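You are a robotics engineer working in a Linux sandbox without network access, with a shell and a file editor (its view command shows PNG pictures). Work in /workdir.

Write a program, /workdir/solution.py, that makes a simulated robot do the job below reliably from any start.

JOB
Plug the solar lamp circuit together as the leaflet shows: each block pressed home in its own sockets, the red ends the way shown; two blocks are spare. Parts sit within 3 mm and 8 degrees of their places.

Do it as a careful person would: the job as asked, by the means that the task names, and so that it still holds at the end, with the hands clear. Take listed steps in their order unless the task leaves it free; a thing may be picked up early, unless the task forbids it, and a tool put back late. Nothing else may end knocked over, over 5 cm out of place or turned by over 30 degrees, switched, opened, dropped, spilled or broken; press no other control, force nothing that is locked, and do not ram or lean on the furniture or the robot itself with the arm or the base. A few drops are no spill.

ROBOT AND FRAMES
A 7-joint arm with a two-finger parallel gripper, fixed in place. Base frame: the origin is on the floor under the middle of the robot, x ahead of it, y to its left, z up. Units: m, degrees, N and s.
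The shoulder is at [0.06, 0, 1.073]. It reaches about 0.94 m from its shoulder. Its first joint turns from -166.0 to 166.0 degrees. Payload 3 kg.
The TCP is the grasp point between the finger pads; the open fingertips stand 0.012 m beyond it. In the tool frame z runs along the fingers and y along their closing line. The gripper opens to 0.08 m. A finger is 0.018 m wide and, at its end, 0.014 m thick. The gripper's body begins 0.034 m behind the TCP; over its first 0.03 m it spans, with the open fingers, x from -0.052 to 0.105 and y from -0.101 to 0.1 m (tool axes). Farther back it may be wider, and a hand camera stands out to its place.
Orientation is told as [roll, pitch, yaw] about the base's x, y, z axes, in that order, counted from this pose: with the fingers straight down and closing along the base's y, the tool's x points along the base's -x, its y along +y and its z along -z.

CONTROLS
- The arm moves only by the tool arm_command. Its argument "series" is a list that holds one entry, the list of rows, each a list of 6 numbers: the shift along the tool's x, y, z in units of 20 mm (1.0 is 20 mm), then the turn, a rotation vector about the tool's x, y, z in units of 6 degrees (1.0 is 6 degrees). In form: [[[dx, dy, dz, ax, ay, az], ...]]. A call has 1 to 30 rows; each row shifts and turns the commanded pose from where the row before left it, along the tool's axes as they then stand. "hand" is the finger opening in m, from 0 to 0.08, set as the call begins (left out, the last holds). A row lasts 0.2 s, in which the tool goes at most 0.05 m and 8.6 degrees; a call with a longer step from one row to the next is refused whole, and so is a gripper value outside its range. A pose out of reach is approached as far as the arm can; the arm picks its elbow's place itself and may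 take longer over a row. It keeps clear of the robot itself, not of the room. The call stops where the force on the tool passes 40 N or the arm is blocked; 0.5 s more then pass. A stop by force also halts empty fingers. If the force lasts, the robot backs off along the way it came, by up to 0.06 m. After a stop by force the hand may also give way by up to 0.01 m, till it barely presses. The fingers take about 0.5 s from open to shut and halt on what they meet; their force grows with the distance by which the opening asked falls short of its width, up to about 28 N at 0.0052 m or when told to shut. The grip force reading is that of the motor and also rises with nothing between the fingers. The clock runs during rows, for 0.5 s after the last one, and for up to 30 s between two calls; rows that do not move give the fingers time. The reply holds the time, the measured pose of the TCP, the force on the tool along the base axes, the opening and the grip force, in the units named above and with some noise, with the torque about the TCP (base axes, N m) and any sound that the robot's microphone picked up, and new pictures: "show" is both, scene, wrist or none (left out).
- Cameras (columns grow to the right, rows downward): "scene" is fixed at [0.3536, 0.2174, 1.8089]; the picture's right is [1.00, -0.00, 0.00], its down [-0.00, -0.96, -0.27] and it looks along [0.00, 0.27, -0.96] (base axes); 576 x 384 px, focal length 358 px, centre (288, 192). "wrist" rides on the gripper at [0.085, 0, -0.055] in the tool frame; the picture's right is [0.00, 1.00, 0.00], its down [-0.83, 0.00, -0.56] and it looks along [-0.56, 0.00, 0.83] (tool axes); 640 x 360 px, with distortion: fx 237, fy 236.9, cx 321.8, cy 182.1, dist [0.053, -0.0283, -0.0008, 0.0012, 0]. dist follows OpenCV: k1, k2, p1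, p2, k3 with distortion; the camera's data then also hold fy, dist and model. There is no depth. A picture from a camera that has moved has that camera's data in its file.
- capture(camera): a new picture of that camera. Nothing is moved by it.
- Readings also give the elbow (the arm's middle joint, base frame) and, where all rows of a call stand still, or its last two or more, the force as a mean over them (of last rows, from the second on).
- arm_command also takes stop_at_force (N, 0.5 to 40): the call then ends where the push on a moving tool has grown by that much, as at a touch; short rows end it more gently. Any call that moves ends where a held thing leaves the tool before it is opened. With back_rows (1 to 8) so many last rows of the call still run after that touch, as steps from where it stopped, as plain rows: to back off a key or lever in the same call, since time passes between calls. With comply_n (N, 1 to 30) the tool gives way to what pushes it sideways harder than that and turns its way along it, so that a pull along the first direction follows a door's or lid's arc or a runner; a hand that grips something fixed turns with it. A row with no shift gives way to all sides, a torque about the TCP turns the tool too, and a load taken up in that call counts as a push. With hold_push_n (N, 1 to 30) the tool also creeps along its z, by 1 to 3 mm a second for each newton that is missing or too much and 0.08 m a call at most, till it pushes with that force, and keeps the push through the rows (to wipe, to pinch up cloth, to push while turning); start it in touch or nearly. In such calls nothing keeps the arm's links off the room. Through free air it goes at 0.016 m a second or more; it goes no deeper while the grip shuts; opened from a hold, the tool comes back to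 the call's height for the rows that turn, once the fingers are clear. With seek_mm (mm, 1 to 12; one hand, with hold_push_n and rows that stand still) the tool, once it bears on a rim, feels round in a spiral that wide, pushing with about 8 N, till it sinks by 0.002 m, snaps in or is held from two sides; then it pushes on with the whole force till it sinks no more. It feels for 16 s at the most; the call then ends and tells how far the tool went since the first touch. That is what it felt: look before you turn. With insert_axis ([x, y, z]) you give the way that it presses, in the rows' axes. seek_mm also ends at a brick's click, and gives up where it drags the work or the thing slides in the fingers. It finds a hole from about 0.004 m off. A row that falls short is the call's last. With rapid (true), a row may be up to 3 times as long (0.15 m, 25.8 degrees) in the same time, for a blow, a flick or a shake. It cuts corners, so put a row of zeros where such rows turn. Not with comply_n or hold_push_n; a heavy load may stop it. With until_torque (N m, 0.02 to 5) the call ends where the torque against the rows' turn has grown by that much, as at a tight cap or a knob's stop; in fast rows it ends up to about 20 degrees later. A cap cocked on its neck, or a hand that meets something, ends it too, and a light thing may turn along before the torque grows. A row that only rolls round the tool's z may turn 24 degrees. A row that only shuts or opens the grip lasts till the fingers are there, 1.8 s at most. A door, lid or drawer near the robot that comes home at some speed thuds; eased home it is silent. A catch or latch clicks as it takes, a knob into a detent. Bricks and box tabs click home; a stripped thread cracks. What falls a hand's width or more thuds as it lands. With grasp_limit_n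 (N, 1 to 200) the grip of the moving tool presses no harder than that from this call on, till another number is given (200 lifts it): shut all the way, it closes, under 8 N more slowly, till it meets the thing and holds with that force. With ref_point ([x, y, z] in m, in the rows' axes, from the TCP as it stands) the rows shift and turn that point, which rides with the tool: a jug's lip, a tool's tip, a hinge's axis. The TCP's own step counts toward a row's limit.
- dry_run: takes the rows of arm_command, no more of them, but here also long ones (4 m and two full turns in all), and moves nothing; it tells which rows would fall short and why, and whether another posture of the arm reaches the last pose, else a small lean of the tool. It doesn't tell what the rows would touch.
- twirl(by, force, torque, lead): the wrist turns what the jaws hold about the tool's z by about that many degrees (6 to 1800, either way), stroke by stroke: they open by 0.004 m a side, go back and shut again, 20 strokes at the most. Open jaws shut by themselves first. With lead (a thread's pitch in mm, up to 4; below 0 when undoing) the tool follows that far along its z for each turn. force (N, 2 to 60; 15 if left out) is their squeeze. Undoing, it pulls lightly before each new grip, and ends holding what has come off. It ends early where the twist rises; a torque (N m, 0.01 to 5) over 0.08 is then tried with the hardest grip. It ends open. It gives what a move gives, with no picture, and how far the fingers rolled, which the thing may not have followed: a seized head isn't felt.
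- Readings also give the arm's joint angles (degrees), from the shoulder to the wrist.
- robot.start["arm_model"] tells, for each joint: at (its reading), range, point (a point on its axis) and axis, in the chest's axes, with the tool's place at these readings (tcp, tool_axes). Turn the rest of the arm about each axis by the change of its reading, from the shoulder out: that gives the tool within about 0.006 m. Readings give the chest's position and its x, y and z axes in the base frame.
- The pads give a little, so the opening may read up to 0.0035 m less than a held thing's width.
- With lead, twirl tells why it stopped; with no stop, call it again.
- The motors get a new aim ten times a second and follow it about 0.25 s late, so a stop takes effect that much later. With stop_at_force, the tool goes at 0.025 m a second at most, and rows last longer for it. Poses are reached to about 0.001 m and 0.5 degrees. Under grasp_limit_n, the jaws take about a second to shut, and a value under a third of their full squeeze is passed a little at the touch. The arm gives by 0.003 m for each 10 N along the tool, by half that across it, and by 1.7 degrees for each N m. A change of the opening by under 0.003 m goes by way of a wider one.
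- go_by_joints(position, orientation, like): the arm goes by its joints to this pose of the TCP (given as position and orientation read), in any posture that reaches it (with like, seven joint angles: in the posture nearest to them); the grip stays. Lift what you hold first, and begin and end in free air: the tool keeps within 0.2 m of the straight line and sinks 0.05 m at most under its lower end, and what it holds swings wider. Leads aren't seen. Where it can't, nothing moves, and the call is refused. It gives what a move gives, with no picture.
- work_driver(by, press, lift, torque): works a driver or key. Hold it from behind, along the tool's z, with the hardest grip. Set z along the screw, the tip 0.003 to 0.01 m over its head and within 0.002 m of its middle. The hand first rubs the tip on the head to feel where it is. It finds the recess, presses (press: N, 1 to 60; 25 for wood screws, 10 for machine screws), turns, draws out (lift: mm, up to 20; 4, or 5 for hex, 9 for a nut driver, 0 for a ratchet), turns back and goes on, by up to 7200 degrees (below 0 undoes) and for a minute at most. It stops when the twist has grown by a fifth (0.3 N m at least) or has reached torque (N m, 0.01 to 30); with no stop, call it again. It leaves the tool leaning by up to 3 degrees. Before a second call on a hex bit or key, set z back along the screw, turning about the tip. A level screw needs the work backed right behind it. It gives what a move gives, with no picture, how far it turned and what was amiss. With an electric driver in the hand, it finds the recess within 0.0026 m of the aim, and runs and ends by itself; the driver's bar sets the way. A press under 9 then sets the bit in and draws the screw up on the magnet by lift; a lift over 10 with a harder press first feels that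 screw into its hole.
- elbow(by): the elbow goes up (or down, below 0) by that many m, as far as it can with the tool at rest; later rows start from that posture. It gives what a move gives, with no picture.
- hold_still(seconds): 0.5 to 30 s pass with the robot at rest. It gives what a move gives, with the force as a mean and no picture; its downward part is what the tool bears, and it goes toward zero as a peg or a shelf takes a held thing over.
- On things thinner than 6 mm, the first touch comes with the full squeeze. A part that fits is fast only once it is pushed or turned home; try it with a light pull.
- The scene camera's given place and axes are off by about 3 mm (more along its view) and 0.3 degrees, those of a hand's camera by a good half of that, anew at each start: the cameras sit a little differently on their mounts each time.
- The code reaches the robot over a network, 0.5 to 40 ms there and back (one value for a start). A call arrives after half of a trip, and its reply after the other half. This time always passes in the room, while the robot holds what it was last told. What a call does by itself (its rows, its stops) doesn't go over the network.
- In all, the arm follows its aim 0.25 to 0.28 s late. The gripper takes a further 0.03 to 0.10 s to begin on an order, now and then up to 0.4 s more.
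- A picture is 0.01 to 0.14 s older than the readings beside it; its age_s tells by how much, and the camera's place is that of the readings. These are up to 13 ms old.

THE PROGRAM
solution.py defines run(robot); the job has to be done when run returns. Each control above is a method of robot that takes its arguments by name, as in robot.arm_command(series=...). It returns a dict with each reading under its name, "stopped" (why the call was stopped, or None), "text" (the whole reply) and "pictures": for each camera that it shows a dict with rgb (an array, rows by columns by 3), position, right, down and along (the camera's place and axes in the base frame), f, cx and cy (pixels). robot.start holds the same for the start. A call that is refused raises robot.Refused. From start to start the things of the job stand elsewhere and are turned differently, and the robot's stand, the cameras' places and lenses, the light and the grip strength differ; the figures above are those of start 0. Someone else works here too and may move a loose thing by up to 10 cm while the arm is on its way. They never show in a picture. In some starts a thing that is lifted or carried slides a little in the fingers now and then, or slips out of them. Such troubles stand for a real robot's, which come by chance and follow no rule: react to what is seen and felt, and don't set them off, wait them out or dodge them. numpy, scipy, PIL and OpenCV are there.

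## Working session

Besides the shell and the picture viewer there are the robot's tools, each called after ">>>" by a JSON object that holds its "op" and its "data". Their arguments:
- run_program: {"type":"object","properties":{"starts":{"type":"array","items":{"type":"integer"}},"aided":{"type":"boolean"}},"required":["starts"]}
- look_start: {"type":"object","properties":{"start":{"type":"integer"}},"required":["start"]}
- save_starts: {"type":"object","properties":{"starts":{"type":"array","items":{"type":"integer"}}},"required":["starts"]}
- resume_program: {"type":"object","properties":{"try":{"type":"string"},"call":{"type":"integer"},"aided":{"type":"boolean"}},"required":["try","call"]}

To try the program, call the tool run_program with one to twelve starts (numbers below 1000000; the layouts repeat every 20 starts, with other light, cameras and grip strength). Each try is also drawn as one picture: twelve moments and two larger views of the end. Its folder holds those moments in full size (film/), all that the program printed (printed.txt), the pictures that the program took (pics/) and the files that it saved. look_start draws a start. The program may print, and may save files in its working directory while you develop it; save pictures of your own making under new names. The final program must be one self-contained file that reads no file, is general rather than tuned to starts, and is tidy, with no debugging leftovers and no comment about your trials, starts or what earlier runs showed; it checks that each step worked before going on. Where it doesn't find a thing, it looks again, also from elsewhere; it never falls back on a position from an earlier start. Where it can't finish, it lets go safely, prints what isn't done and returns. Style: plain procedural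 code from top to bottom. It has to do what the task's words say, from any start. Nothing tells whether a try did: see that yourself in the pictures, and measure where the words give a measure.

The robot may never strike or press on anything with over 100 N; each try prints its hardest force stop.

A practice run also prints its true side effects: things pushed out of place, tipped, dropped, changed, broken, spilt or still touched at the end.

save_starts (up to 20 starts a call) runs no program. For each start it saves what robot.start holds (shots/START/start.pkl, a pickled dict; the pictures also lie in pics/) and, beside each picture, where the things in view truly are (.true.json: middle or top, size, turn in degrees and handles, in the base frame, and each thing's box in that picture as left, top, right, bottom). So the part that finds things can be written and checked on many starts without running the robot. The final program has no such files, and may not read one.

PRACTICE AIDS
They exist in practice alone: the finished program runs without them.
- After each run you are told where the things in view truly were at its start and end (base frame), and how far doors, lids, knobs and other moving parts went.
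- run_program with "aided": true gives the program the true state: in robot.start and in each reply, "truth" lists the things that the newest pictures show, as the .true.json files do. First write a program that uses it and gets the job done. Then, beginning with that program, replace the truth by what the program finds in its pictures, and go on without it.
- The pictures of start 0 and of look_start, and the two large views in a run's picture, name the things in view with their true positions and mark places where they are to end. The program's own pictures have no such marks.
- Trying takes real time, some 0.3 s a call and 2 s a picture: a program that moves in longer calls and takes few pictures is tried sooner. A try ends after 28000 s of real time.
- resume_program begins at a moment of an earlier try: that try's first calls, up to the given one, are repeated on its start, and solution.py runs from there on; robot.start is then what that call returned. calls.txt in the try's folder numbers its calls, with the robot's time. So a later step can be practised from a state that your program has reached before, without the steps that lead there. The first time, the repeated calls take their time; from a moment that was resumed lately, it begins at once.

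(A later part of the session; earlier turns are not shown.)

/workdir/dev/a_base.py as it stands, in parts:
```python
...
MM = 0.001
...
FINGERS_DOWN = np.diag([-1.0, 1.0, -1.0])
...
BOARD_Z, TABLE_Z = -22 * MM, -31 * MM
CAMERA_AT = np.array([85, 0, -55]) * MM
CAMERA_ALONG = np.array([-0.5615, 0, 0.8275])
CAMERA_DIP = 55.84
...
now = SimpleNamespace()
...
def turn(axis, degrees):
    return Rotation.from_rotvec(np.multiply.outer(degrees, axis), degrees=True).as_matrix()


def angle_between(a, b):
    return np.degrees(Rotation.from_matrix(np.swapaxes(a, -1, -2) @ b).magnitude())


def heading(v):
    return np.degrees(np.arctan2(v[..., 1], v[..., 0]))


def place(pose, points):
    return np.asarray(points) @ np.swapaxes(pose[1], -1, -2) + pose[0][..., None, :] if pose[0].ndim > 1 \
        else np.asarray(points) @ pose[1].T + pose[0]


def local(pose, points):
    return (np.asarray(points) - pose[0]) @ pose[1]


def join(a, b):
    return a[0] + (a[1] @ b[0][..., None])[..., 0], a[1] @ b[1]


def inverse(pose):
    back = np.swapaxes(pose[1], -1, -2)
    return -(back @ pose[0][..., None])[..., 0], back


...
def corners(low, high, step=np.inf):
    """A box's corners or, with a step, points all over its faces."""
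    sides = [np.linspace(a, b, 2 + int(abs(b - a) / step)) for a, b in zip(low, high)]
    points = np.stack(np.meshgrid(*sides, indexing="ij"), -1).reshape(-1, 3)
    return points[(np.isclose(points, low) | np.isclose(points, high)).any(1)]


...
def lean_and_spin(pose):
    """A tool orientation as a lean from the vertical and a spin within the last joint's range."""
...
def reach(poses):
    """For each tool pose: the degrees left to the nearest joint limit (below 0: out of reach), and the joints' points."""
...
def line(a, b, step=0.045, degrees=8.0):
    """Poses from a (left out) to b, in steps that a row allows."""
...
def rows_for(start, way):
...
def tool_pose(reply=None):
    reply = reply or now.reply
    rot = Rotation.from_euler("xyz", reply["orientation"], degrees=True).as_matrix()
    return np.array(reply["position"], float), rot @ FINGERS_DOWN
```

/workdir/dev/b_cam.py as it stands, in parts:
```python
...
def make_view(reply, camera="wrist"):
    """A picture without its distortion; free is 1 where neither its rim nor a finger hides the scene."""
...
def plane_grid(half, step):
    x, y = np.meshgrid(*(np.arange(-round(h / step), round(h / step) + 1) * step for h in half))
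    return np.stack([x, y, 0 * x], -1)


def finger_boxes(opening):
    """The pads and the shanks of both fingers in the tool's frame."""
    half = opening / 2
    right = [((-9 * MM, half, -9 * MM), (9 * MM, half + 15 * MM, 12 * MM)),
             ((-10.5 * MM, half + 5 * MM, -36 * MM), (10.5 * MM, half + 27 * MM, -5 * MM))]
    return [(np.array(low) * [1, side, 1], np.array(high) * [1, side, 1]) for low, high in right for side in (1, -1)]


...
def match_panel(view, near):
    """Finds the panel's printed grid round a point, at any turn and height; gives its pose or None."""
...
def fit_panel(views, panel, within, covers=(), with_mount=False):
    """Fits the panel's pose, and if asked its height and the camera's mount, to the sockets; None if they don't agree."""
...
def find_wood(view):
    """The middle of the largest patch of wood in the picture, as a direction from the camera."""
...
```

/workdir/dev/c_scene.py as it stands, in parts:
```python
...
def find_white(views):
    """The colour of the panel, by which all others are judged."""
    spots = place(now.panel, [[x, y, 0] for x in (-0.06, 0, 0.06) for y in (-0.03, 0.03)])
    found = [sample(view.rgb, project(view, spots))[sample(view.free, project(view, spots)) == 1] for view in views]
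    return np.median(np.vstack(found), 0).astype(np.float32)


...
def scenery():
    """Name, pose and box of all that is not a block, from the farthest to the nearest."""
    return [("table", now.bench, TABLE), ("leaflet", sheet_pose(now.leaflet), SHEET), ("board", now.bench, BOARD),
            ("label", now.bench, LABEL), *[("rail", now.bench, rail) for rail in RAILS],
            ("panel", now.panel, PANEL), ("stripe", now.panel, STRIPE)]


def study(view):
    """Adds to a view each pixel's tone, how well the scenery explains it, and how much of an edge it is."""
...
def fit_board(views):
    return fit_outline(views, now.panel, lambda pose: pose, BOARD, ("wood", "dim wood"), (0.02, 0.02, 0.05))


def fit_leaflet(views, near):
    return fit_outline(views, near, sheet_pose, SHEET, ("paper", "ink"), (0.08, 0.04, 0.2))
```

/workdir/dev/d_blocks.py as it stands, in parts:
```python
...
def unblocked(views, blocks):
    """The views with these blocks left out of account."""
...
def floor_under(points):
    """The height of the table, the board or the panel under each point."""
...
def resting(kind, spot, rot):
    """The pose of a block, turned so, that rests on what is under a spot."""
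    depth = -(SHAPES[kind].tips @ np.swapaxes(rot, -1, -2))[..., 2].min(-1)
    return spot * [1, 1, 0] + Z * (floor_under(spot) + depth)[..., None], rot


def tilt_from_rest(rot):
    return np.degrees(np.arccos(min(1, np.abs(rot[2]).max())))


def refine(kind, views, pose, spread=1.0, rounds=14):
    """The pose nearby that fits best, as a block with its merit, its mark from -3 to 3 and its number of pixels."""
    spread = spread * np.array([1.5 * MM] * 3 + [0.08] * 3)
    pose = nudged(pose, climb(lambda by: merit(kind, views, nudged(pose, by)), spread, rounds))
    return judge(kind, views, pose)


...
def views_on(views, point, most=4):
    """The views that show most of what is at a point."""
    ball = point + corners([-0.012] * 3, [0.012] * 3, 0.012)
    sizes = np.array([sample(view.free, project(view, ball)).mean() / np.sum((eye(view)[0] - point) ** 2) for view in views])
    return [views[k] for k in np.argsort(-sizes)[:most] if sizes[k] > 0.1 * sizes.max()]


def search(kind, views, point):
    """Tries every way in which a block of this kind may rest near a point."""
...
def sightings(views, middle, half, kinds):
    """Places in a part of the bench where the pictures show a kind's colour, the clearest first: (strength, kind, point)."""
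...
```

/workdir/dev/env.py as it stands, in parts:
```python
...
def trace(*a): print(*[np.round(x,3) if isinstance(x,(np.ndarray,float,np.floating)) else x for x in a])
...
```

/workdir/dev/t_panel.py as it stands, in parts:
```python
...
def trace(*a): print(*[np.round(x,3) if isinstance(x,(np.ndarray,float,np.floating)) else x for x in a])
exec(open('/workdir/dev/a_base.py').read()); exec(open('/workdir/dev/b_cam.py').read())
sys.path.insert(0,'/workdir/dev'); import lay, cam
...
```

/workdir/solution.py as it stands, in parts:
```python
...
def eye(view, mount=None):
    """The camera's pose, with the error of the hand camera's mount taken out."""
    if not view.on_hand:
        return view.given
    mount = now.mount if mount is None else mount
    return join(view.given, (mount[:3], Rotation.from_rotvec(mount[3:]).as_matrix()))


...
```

```bash
cd /workdir && df -h /workdir | tail -1 && du -sh runs && ls runs/009_start7 runs/009_start7/pics | head -14 && cat runs/009_start7/pics/003_wrist.json | cut -c1-500; cat > dev/e_room.py <<'E'


# ---------------------------------------------------------------- room to move

CELL, MAP_CELLS = 1.5 * MM, 1100
CLEARANCE = 2.5 * MM
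# Above this height over the panel no block can be in the way.
FREE_AIR = 0.045

# The gripper's body, the camera and the last link, in mm in the tool's frame, each a little too large.
HAND = np.vstack([corners(np.array(low) * MM, np.array(high) * MM, step * MM) for low, high, step in (
    ((-25, -105, -50), (25, 105, -31.5), 9), ((-35, -105, -103), (35, 105, -47), 14),
    ((-54, -23, -85), (-30, 23, -43), 9), ((25, -23, -85), (97, 23, -46), 9), ((97, -23, -90), (108, 23, -59), 9),
    ((-50, -50, -150), (50, 50, -100), 25), ((-80, -80, -260), (80, 80, -150), 32))]).astype(np.float32)


def hand_points(width, opening):
    """Points on the hand, with the room that the fingers sweep between two openings."""
    boxes = zip(finger_boxes(width), finger_boxes(opening))
    fingers = [corners(np.min([*shut, *wide], 0), np.max([*shut, *wide], 0), 6 * MM) for shut, wide in boxes]
    return np.vstack([*fingers, HAND]).astype(np.float32)


def cells(points):
    return (points[..., :2] - now.bench[0][:2].astype(np.float32)) / np.float32(CELL) + MAP_CELLS // 2


def height_map(without=(), leaflet_margin=0.006):
    """The heights of all that stands about, seen from above and widened by the clearance."""
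    solids = [place(pose, corners(*box)) for name, pose, box in scenery() if name != "leaflet"]
    solids += [place(block.pose, corners(*box)) for block in now.blocks for box in SHAPES[block.kind].boxes
               if not any(block is other for other in without)]
    side, run = SHEET[1][0] + leaflet_margin + now.leaflet_doubt, 1 / np.tan(np.radians(SHEET_LEAN))
    solids += [place(now.leaflet, corners((-side, (top - 0.005) * run - leaflet_margin, 0), (side, LEAFLET_DEPTH + 0.1, top)))
               for top in np.arange(0.005, 0.275 + leaflet_margin, 0.005)]
    solids.append(now.shoulder + turn(Z, np.arange(0, 360, 20)) @ [0.14, 0, 0.15])
    heights = np.zeros((MAP_CELLS, MAP_CELLS), np.float32)
    for points in sorted(solids, key=lambda points: points[:, 2].max()):
        cv2.fillConvexPoly(heights, cv2.convexHull((cells(points) * 16).round().astype(np.int32)), float(points[:, 2].max()), shift=4)
    return cv2.dilate(heights, cv2.getStructuringElement(cv2.MORPH_ELLIPSE, (3, 3)))


def above(heights, points):
    col, row = np.moveaxis(np.clip(cells(points) + 0.5, 0, MAP_CELLS - 1).astype(int), -1, 0)
    return points[..., 2] - heights[row, col]


def is_clear(heights, poses, points):
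    """For each tool pose, whether these points of the hand stay clear of the map."""
    clear = np.ones(len(poses[0]), bool)
    for part in np.array_split(points, 1 + len(points) // 200):
        some = poses[0][clear].astype(np.float32), poses[1][clear].astype(np.float32)
        clear[clear] = above(heights, place(some, part)).min(1) > CLEARANCE
    return clear


def ease(heights, poses):
    """For each tool pose, the degrees left to a joint's limit; below 0 out of reach or with the forearm in the way."""
    if not len(poses[0]):
        return np.zeros(0)
    spare, joints = reach(poses)
    forearm = joints[:, 4, None] + np.linspace(0, 1, 6)[:, None] * (joints[:, 3] - joints[:, 4])[:, None]
    skin = forearm[:, :, None] + 0.07 * np.array([X, -X, Y, -Y, -Z, *(turn(Z, np.arange(45, 360, 90)) @ (X - Z) * 0.71)])
    own = np.linalg.norm((skin - now.shoulder)[..., :2], axis=-1) < 0.16
    return np.where(((above(heights, skin) > 0) | own).all((1, 2)), spare, -1)


def take(poses, which):
    return poses[0][which], poses[1][which]


def stack(way):
    return np.array([pose[0] for pose in way]), np.array([pose[1] for pose in way])


def carried():
    """Points on the hand as it is now and on what it holds."""
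    points = hand_points(now.reply["gripper_width"], now.reply["gripper_width"])
    return np.vstack([points, place(now.held.pose, SHAPES[now.held.kind].tips)]) if now.held else points


def in_free_air(poses, points):
    """The poses, raised as far as it takes for these points to pass over any block."""
    lowest = poses[0][..., 2] + (poses[1][..., 2, :] @ points.T).min(-1)
    return poses[0] + Z * np.maximum(0, now.bench[0][2] + FREE_AIR - lowest)[..., None], poses[1]


# ---------------------------------------------------------------- moving

class Setback(Exception):
    """A step went otherwise than planned."""


def send(way, **options):
    """Runs the tool from where it is through these poses and lets it settle. Tells whether it got through."""
    way, start = list(way) + [way[-1]] * 2, tool_pose()
    while way:
        part, way = way[:30], way[30:]
        asked = {name: value for name, value in options.items() if name != "show" or not way}
        now.reply = now.robot.arm_command(series=[rows_for(start, part)], **asked)
        now.snapped = now.snapped or "snap" in str(now.reply.get("heard"))
        if now.reply["stopped"]:
            trace("stopped", now.reply["stopped"], now.reply["contact_force"])
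            return False
        start = part[-1]
    return True


def wait(rows=1, **options):
    send([tool_pose()] * rows, **options)


def slide(pose, step=0.035, **options):
    return send(line(tool_pose(), pose, step), **options)


def arrive(pose, within, step=0.035, **options):
    """Goes straight to a pose and takes out what is left over."""
    for _ in range(3):
        if np.linalg.norm(tool_pose()[0] - pose[0]) < within and angle_between(tool_pose()[1], pose[1]) < within * 1000:
            return
        if not slide(pose, step, **options):
            raise Setback("the arm was stopped")
    trace("left over", (tool_pose()[0] - pose[0]) * 1000, angle_between(tool_pose()[1], pose[1]))
    if np.linalg.norm(tool_pose()[0] - pose[0]) > within + 1.5 * MM or angle_between(tool_pose()[1], pose[1]) > 3:
        raise Setback("the arm didn't get there")


def would_reach(way):
    some = [way[k] for k in np.unique(np.linspace(0, len(way) - 1, 30).round().astype(int))]
    try:
        reply = now.robot.dry_run(series=[rows_for(tool_pose(), some)])
    except now.robot.Refused:
        return False
    trace("dry", reply["text"][:160]) if reply.get("would fall short") else None
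    return not reply.get("would fall short")


def at_home(pose):
    """Upright over the near side of the panel, with the same spin."""
    spot = now.shoulder + turn(Z, heading(pose[0] - now.shoulder)) @ [0.46, 0, 0]
    return np.array([*spot[:2], now.bench[0][2] + 0.13]), turn(Z, lean_and_spin(pose)[1]) @ FINGERS_DOWN


def route(goal, then=()):
    """A way through free air to a pose from which the arm also reaches the poses that follow, or None."""
    points = carried()
    start = in_free_air(tool_pose(), points)
    for stops, margin in (([], 0.03), ([at_home(start)], 0.03), ([at_home(start), at_home(goal)], 0.003)):
        stops = [start, *stops, goal]
        way = [in_free_air(pose, points) for a, b in zip(stops, stops[1:]) for pose in line(a, b, 0.034)]
        heights = height_map(leaflet_margin=margin)
        if is_clear(heights, stack(way), points).all() and ease(heights, stack(way)).min() >= 0 and would_reach(way + list(then)):
            return way
    return None


def rise():
    """Lifts the hand straight into free air."""
    pose = in_free_air(tool_pose(), carried())
    if pose[0][2] > tool_pose()[0][2] + 3 * MM and not slide(pose, 0.02):
        raise Setback("the lift was stopped")


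def travel(goal, then=(), **options):
    """Goes through free air to a pose; False, with the hand only lifted, if there is no way."""
    rise()
    if abs(now.reply["joint angles"][2]) > 20:
        now.reply = now.robot.elbow(by=0.2)
    way = route(goal, then)
    if way is None:
        trace("no route", local(now.bench, goal[0]))
        return False
    if not send(line(tool_pose(), way[0])[:-1] + way, **options):
        raise Setback("the arm was stopped on its way")
    return True


def look():
    """A picture from where the hand is."""
    if "wrist" not in now.reply["pictures"]:
        wait(show="wrist")
    return make_view(now.reply)
E
cat > dev/f_look.py <<'E'


# ---------------------------------------------------------------- looking round

NUMBER_OF = {kind: 6 if kind == "link" else 1 for kind in KINDS}
GOOD_MARK = 0.7


def aimed(target, distance, yaw, dip):
    """The tool pose from which the camera looks at a point, down by an angle and back toward the hand."""
    rot = turn(Z, yaw) @ turn(Y, dip - CAMERA_DIP) @ FINGERS_DOWN
    return target - rot @ (CAMERA_ALONG * distance + CAMERA_AT), rot


def view_from(poses):
    """A picture from the first of these poses that the hand can get to, as a list of one or none."""
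    heights = height_map()
    for pose in poses:
        pose = in_free_air(pose, carried())
        if ease(heights, one(pose))[0] > 5 and is_clear(heights, one(pose), carried())[0] and travel(pose, show="wrist"):
            return [look()]
    return []


def find_panel():
    """Looks down from high up, first toward the wood that the fixed camera shows, till the panel is in view."""
    scene = make_view(now.robot.start, "scene")
    ray = find_wood(scene)
    first = 30 if ray is None else heading(scene.given[0] + ray * (now.shoulder[2] - 0.29 - scene.given[0][2]) / ray[2] - now.shoulder)
    slide((np.array([*tool_pose()[0][:2], now.shoulder[2] + 0.03]), tool_pose()[1]))
    for swing, radius in ((0, 0.45), (0, 0.55), (25, 0.5), (-25, 0.5), (-55, 0.5), (55, 0.5)):
        facing = turn(Z, first + swing)
        slide((now.shoulder + facing @ [radius, 0, 0], facing @ turn(Y, 10) @ FINGERS_DOWN), show="wrist")
        view = look()
        panel = match_panel(view, now.shoulder + facing @ [0.58, 0, -0.29])
        panel = panel and fit_panel([view], panel, 6 * MM, with_mount=True)
        now.mount = np.zeros(6)
        if panel:
            now.panel = now.bench = panel
            return view
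    raise Setback("the panel isn't to be seen")


def survey_views(shift=0.0):
    """Pictures of the whole bench, in two rows."""
    yaw, views = heading(now.bench[1][:, 1]), []
    for u, v in ((-0.33, -0.11), (-0.12, -0.11), (0.12, -0.11), (0.33, -0.11), (0.33, 0.12), (0.12, 0.12), (-0.12, 0.12), (-0.33, 0.12)):
        target = place(now.bench, [u + shift, v - abs(shift) / 2, TABLE_Z])
        views += view_from([aimed(target, distance, yaw + spin, dip) for spin in (shift * 500, 0, 40, -40)
                            for dip, distance in ((75, 0.27), (65, 0.28), (56, 0.29), (48, 0.3), (40, 0.33))])
    return views


def get_bearings():
    """Finds the panel, the camera's error, the board, the leaflet and the blocks."""
    views = [find_panel()]
    now.leaflet, now.leaflet_doubt = join(now.bench, (np.array([0, 0.14, TABLE_Z]), np.eye(3))), 0.15
    yaw = heading(now.panel[1][:, 1])
    for distance, spin, dip in ((0.2, 0, 75), (0.17, -60, 56), (0.17, 0, 56), (0.17, 75, 56), (0.18, 140, 56)):
        views += view_from([aimed(now.panel[0], distance, yaw + spin, dip + lean) for lean in (0, -12, 12)])
    for within in (7 * MM, 3 * MM):
        now.panel = now.bench = fit_panel(views, now.panel, within, with_mount=True) or now.panel
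    wide = survey_views()
    for within in (4 * MM, 2 * MM):
        panel = fit_panel(views + wide, now.panel, within, with_mount=True)
        now.panel = panel or now.panel
    if panel is None:
        raise Setback("the pictures of the panel don't agree")
    now.white = find_white(views + wide)
    now.bench, mark = fit_board(wide)
    trace("board", local(now.panel, now.bench[0]), mark)
    locate_leaflet(wide + views[:1])
    scan(wide + views, now.bench[0], (0.56, 0.3))


def locate_leaflet(views):
    pose, mark = fit_leaflet(views, join(now.bench, (np.array([0, 0.2, TABLE_Z]), np.eye(3))))
    trace("leaflet", local(now.bench, pose[0]), mark)
    if mark > 0.6:
        now.leaflet, now.leaflet_doubt = pose, 0


def settled(block, views):
    """The block laid flat on what is under it, if the pictures allow that."""
    rot = block.pose[1]
    up = np.argmax(np.abs(rot[2]))
    level = Rotation.align_vectors([Z], [rot[:, up] * np.sign(rot[2, up])])[0].as_matrix() @ rot
    pose = resting(block.kind, block.pose[0], level)
    if tilt_from_rest(rot) > 12 or abs(pose[0][2] - block.pose[0][2]) > 3 * MM:
        return block
    flat = refine(block.kind, views, pose, np.array([1, 1, 0, 0, 0, 1]), 9)
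    return flat if flat.merit > block.merit - 0.3 * block.pixels else block


def others(*blocks):
    return [block for block in now.blocks if not any(block is left_out for left_out in blocks)]


def missing_kinds():
    return [kind for kind, number in NUMBER_OF.items() if sum(block.kind == kind for block in now.blocks) < number]


def scan(views, middle, half):
    """Renews what is known of the loose blocks in a part of the bench: drops those that are gone, adds those missing."""
    views = [view if hasattr(view, "tone") else study(view) for view in views]
    for block in list(now.blocks):
        near = (np.abs(local((middle, now.bench[1]), block.pose[0])[:2]) < half).all()
        if near and not any(block is seated for seated in now.seated):
            clear = unblocked(views_on(views, block.pose[0]), others(block))
            fit = refine(block.kind, clear, block.pose, 1, 10)
            if fit.pixels > 500 and fit.mark < GOOD_MARK:
                trace("gone", block.kind, local(now.bench, block.pose[0]), fit.mark, fit.pixels)
                now.blocks = others(block)
            elif fit.pixels > block.pixels:
                vars(block).update(vars(settled(fit, clear)))
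    clear = unblocked(views, now.blocks)
    for strength, kind, point in sightings(clear, middle, half, missing_kinds())[:40]:
        if kind in missing_kinds() and all(np.linalg.norm(block.pose[0] - point) > 0.017 for block in now.blocks):
            fit = search(kind, clear, point)
            trace("sighted", kind, strength, local(now.bench, point), fit and (round(fit.mark, 2), round(fit.pixels)))
            if fit and fit.mark > GOOD_MARK:
                now.blocks.append(settled(fit, views_on(clear, point)))
                clear = unblocked(clear, now.blocks[-1:])


def survey():
    """Looks over the whole bench anew, each time from other places."""
    now.surveys += 1
    views = survey_views(0.05 * (-1) ** now.surveys * (1 + now.surveys % 3) / 2)
    follow_panel(views)
    locate_leaflet(views)
    now.blocks = list(now.seated)
    scan(views, now.bench[0], (0.56, 0.3))


def close_views(target, count):
    """Pictures of a spot from nearby, from sides as unlike as the arm can get."""
    heights, number = height_map(leaflet_margin=0.02), 700
    draw = now.random.uniform
    leans = turn(Z, draw(0, 360, number)) @ X * draw(0, 45, (number, 1))
    rot = Rotation.from_rotvec(leans, degrees=True).as_matrix() @ turn(Z, draw(0, 360, number)) @ FINGERS_DOWN
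    rays = turn(Y, draw(-4, 20, number)) @ CAMERA_ALONG + Y * draw(-0.3, 0.3, (number, 1))
    rays = rays / np.linalg.norm(rays, axis=1, keepdims=True) * draw(0.15, 0.25, (number, 1))
    poses = in_free_air((target - (rot @ (rays + CAMERA_AT)[..., None])[..., 0], rot), carried())
    poses = take(poses, is_clear(heights, poses, carried()))
    poses = take(poses, ease(heights, poses) > 8)
    sight = poses[0] + poses[1] @ CAMERA_AT - target
    distance = np.linalg.norm(sight, axis=1)
    sight /= distance[:, None]
    hidden = (above(heights, target + sight[:, None] * np.arange(0.028, 0.12, 0.005)[:, None]) < 6 * MM).any(1)
    worth = -5 * distance - hidden - 2 * np.abs(sight[:, 2] - 0.75)
    views, seen = [], []
    for _ in range(count + 4):
        if len(views) == count or not len(worth):
            break
        unlike = np.min([np.linalg.norm(sight - old, axis=1) for old in seen], 0) if seen else 0
        spin = np.abs(lean_and_spin(poses)[1] - lean_and_spin(tool_pose())[1])
        best = np.argmax(worth + np.minimum(unlike, 1) - spin / 600)
        worth[best] -= 9
        if travel(take(poses, best), show="wrist"):
            views.append(study(look()))
            seen.append(sight[best])
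    return views


def inspect(kind, point):
    """Looks closely round a point. Gives the loose block of this kind that lies there or near, or None, and the views."""
    views = close_views(point, 3)
    if not views:
        return None, views
    follow_panel(views, needed=False)
    now.blocks = others(*[block for block in loose(kind) if np.linalg.norm(block.pose[0] - point) < 0.012])
    scan(views, point, (0.13, 0.13))
    block = min(loose(kind), key=lambda block: np.linalg.norm(block.pose[0] - point), default=None)
    if block is None or np.linalg.norm(block.pose[0] - point) > 0.04:
        return None, views
    return block, views


def loose(kind):
    return [block for block in others(*now.seated) if block.kind == kind]


def follow_panel(views, needed=True):
    """Measures the panel again, as it is not fixed, and moves the blocks in it along."""
    covers = [place(block.pose, SHAPES[block.kind].tips) for block in now.blocks]
    if now.held:
        covers.append(place(join(views[0].tool, now.held.pose), SHAPES[now.held.kind].tips))
    if not needed:
        return
    panel = fit_panel(views, now.panel, 4 * MM, covers)
    if panel is None:
        raise Setback("the panel has moved")
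    for block in now.seated:
        block.pose = join(panel, join(inverse(now.panel), block.pose))
    now.panel = panel
E
cat > dev/g_plan.py <<'E'


# ---------------------------------------------------------------- choosing grasps

PAD = plane_grid((7.5 * MM, 9 * MM), 1.5 * MM).reshape(-1, 3)[:, [0, 2, 1]] + Z * 1.5 * MM
RELEASE = 8 * MM


def seats(kind, slot):
    """The poses of a block that is pressed home in a slot: one, or two if it has no red end."""
    x, y, yaw = slot
    return [join(now.panel, (np.array([x * MM, y * MM, HALF_HEIGHT]), turn(Z, yaw + flip)))
            for flip in ((0,) if SHAPES[kind].polar else (0, 180))]


def grasps_of(block, heights, skews):
    """The free grasps on a block's sides or ends, the best first. A skewed grasp turns the block as it shuts."""
    size = np.array([HALF_LENGTH, SHAPES[block.kind].half, HALF_HEIGHT])
    lean, up, aside = (values.ravel() for values in np.meshgrid(np.arange(-65, 66, 5), np.arange(0, 16, 2.5), (0, -4, 4, -8, 8)))
    found = []
    for axis, sign, skew, gap in itertools.product((0, 1), (1, -1), skews, (6 * MM, 3 * MM)):
        pose = block.pose[0], turn(Z, skew) @ block.pose[1]
        closing = sign * pose[1][:, axis]
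        if abs(closing[2]) > 0.6:
            continue
        upward = (Z - closing * closing[2]) / np.sqrt(1 - closing[2] ** 2)
        level = np.array([np.cross(upward, closing), closing, -upward]).T
        tools = pose[0] + np.outer(up * MM, upward) + np.outer(aside * MM, level[:, 0]), level @ turn(Y, lean)
        held = join(inverse(tools), pose)
        touch = (np.abs(local(pose, place(tools, PAD))) < size).all(-1)
        share = touch.mean(1)
        width = 2 * size[axis]
        opening = 2 * (np.abs(closing @ block.pose[1]) @ size + gap)
        points = hand_points(width, opening)
        keep = np.flatnonzero(share > 0.25)
        keep = keep[is_clear(heights, take(tools, keep), points)]
        keep = keep[is_clear(heights, (tools[0][keep] + upward * 0.015, tools[1][keep]), points)]
        cost = (-3 * np.minimum(share, 0.8) + (lean / 50) ** 2 + np.abs(aside) / 20 + 0.3 * (axis == 0)
                + 0.6 * (gap < 4 * MM) + abs(skew) / 15 + 3 * abs(closing[2]))
        found += [SimpleNamespace(tool=take(tools, k), held=take(held, k), width=width, opening=opening, upward=upward,
                                  cost=cost[k], family=(axis, sign, skew, lean[k])) for k in keep]
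    families = {grasp.family: grasp.tool for grasp in sorted(found, key=lambda grasp: -grasp.cost)}
    spare = dict(zip(families, ease(heights, stack(families.values())) if families else []))
    for grasp in found:
        grasp.cost += max(0, 20 - spare[grasp.family]) / 20
    return sorted((grasp for grasp in found if spare[grasp.family] > 2), key=lambda grasp: grasp.cost)


def into_slot(kind, slot, grasps, heights):
    """Pairs of a grasp and a seat with which the block goes straight in, the best first."""
    pairs = []
    for width, seat in itertools.product({grasp.width for grasp in grasps}, seats(kind, slot)):
        some = [grasp for grasp in grasps if grasp.width == width]
        tools = join(seat, inverse(stack([grasp.held for grasp in some])))
        clear = np.flatnonzero(is_clear(heights, tools, hand_points(width, width + RELEASE)) & (tools[1][:, 2, 2] < -0.7))
        clear = clear[:300]
        pairs += [(some[k].cost + max(0, 25 - spare) / 25, some[k], seat)
                  for k, spare in zip(clear, ease(heights, take(tools, clear))) if spare > 5]
    return [pair[1:] for pair in sorted(pairs, key=lambda pair: pair[0])]


def free_spots(heights):
    """Level places on the board and the table with room round them, well within reach; the best first, with their costs."""
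    spots = place(now.bench, plane_grid((0.5, 0.15), 0.01).reshape(-1, 3))
    spots[:, 2] = floor_under(spots)
    rings = np.vstack([turn(Z, np.arange(0, 360, 12)) @ X * radius for radius in (0.008, 0.015, 0.022, 0.029)])
    spots = spots[np.abs(above(heights, spots[:, None] + rings)).max(1) < MM]
    gap = np.min([np.linalg.norm(spots - block.pose[0], axis=1) for block in now.blocks] + [np.ones(len(spots))], 0)
    cost = 20 * np.maximum(0, 0.11 - gap) + (np.linalg.norm((spots - now.shoulder)[:, :2], axis=1) / 0.12 - 4.5) ** 2
    cost += 2 * np.linalg.norm(spots - now.panel[0], axis=1) + now.random.uniform(0, 0.2, len(spots))
    chosen = []
    for k in np.argsort(cost):
        if len(chosen) < 10 and gap[k] > 0.05 and all(np.linalg.norm(spots[k] - spots[j]) > 0.05 for j in chosen):
            chosen.append(k)
    return spots[chosen], cost[chosen]


def onto_bench(kind, rests, grasps, heights):
    """Yields pairs of a grasp and a pose on a free spot in one of these rests, roughly the best first."""
    spots, costs = free_spots(heights)
    yaws = turn(Z, np.arange(0, 360, 20) + now.random.uniform(0, 20))
    tried = set()
    points = {width: hand_points(width, width + RELEASE) for width in {grasp.width for grasp in grasps}}
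    for grasp, number in itertools.product(grasps, range(len(rests))):
        depth = -(SHAPES[kind].tips @ rests[number][2]).min()
        tool = join((Z * depth, rests[number]), inverse(grasp.held))
        if (grasp.family, number) in tried or tool[1][2, 2] > -0.4 or place(tool, points[grasp.width])[:, 2].min() < 1.2 * CLEARANCE:
            continue
        tried.add((grasp.family, number))
        poses = np.repeat(spots + Z * depth, len(yaws), 0), np.tile(yaws @ rests[number], (len(spots), 1, 1))
        tools = join(poses, inverse(grasp.held))
        clear = np.flatnonzero(is_clear(heights, tools, points[grasp.width]))
        spare = ease(heights, take(tools, clear))
        spin = np.abs(lean_and_spin(take(tools, clear))[1] - lean_and_spin(grasp.tool)[1]) if len(clear) else 0
        cost = np.repeat(costs, len(yaws))[clear] + np.maximum(0, 35 - spare) / 12 + spin / 300
        for k in [k for k in np.argsort(cost) if spare[k] > 6][:3]:
            yield grasp, take(poses, clear[k])


def ways_on(kind, slot, rot, grasps, heights, any_way=True):
    """Yields a grasp, where it takes a block that now is turned so, and whether that is its slot; the best first.
    A block that can't go straight in is stood on its pins, one on its top is laid down first, and a last resort
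    is to move it as it lies to where there is more room."""
    if slot:
        yield from ((grasp, seat, True) for grasp, seat in into_slot(kind, slot, grasps, heights))
    nearest = RESTS[np.argsort(-RESTS[:, 2] @ rot[2])]
    choices = [RESTS[:1]] + [RESTS[2:]] * int(rot[2, 2] < -0.5) + [nearest[:1], nearest[1:]] * any_way
    for rests in choices:
        yield from ((grasp, pose, False) for grasp, pose in onto_bench(kind, rests, grasps, heights))


def plans_for(block, slot, without=()):
    """Yields the grasps with which a block can be brought on its way, the best first."""
    heights = height_map([block, *without])
    straight = grasps_of(block, heights, (0,))
    yield from ways_on(block.kind, slot, block.pose[1], straight, heights, any_way=False)
    skewed = grasps_of(block, heights, (-12, 12, -24, 24, -36, 36))
    yield from ways_on(block.kind, None, block.pose[1], straight + skewed, heights)
E
python3 - <<'E'
s=open('/workdir/dev/a_base.py').read()
a=s.index('def place('); b=s.index('def local(')
s=s[:a]+'''def place(pose, points):
    """Points given in a pose's frame; with a row of poses, for each of them."""
    shift = pose[0][:, None] if pose[0].ndim > 1 else pose[0]
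    return np.asarray(points) @ np.swapaxes(pose[1], -1, -2) + shift


'''+s[b:]
s=s.replace('''    return a[0] + (a[1] @ b[0][..., None])[..., 0], a[1] @ b[1]''','''    return a[0] + (a[1] @ b[0][..., None])[..., 0], a[1] @ b[1]''')
open('/workdir/dev/a_base.py','w').write(s)
E
```

```text
/dev/vda        252G  2.6G   79G   4% /
1.2G	runs
runs/009_start7:
cal.pkl
calls.txt
data.pkl
film
film.png
log.txt
pics
printed.txt
solution.py

runs/009_start7/pics:
000_scene.json
000_scene.png
{"position": [0.3321, 0.5431, 0.9752], "right": [-0.7076, 0.7066, 0.002], "down": [0.6825, 0.6827, 0.261], "along": [0.1831, 0.186, -0.9653], "f": 237.0, "cx": 321.8, "cy": 182.1, "fy": 236.9, "dist": [0.053, -0.0283, -0.0008, 0.0012, 0], "model": "radial", "age_s": 0.043}
```

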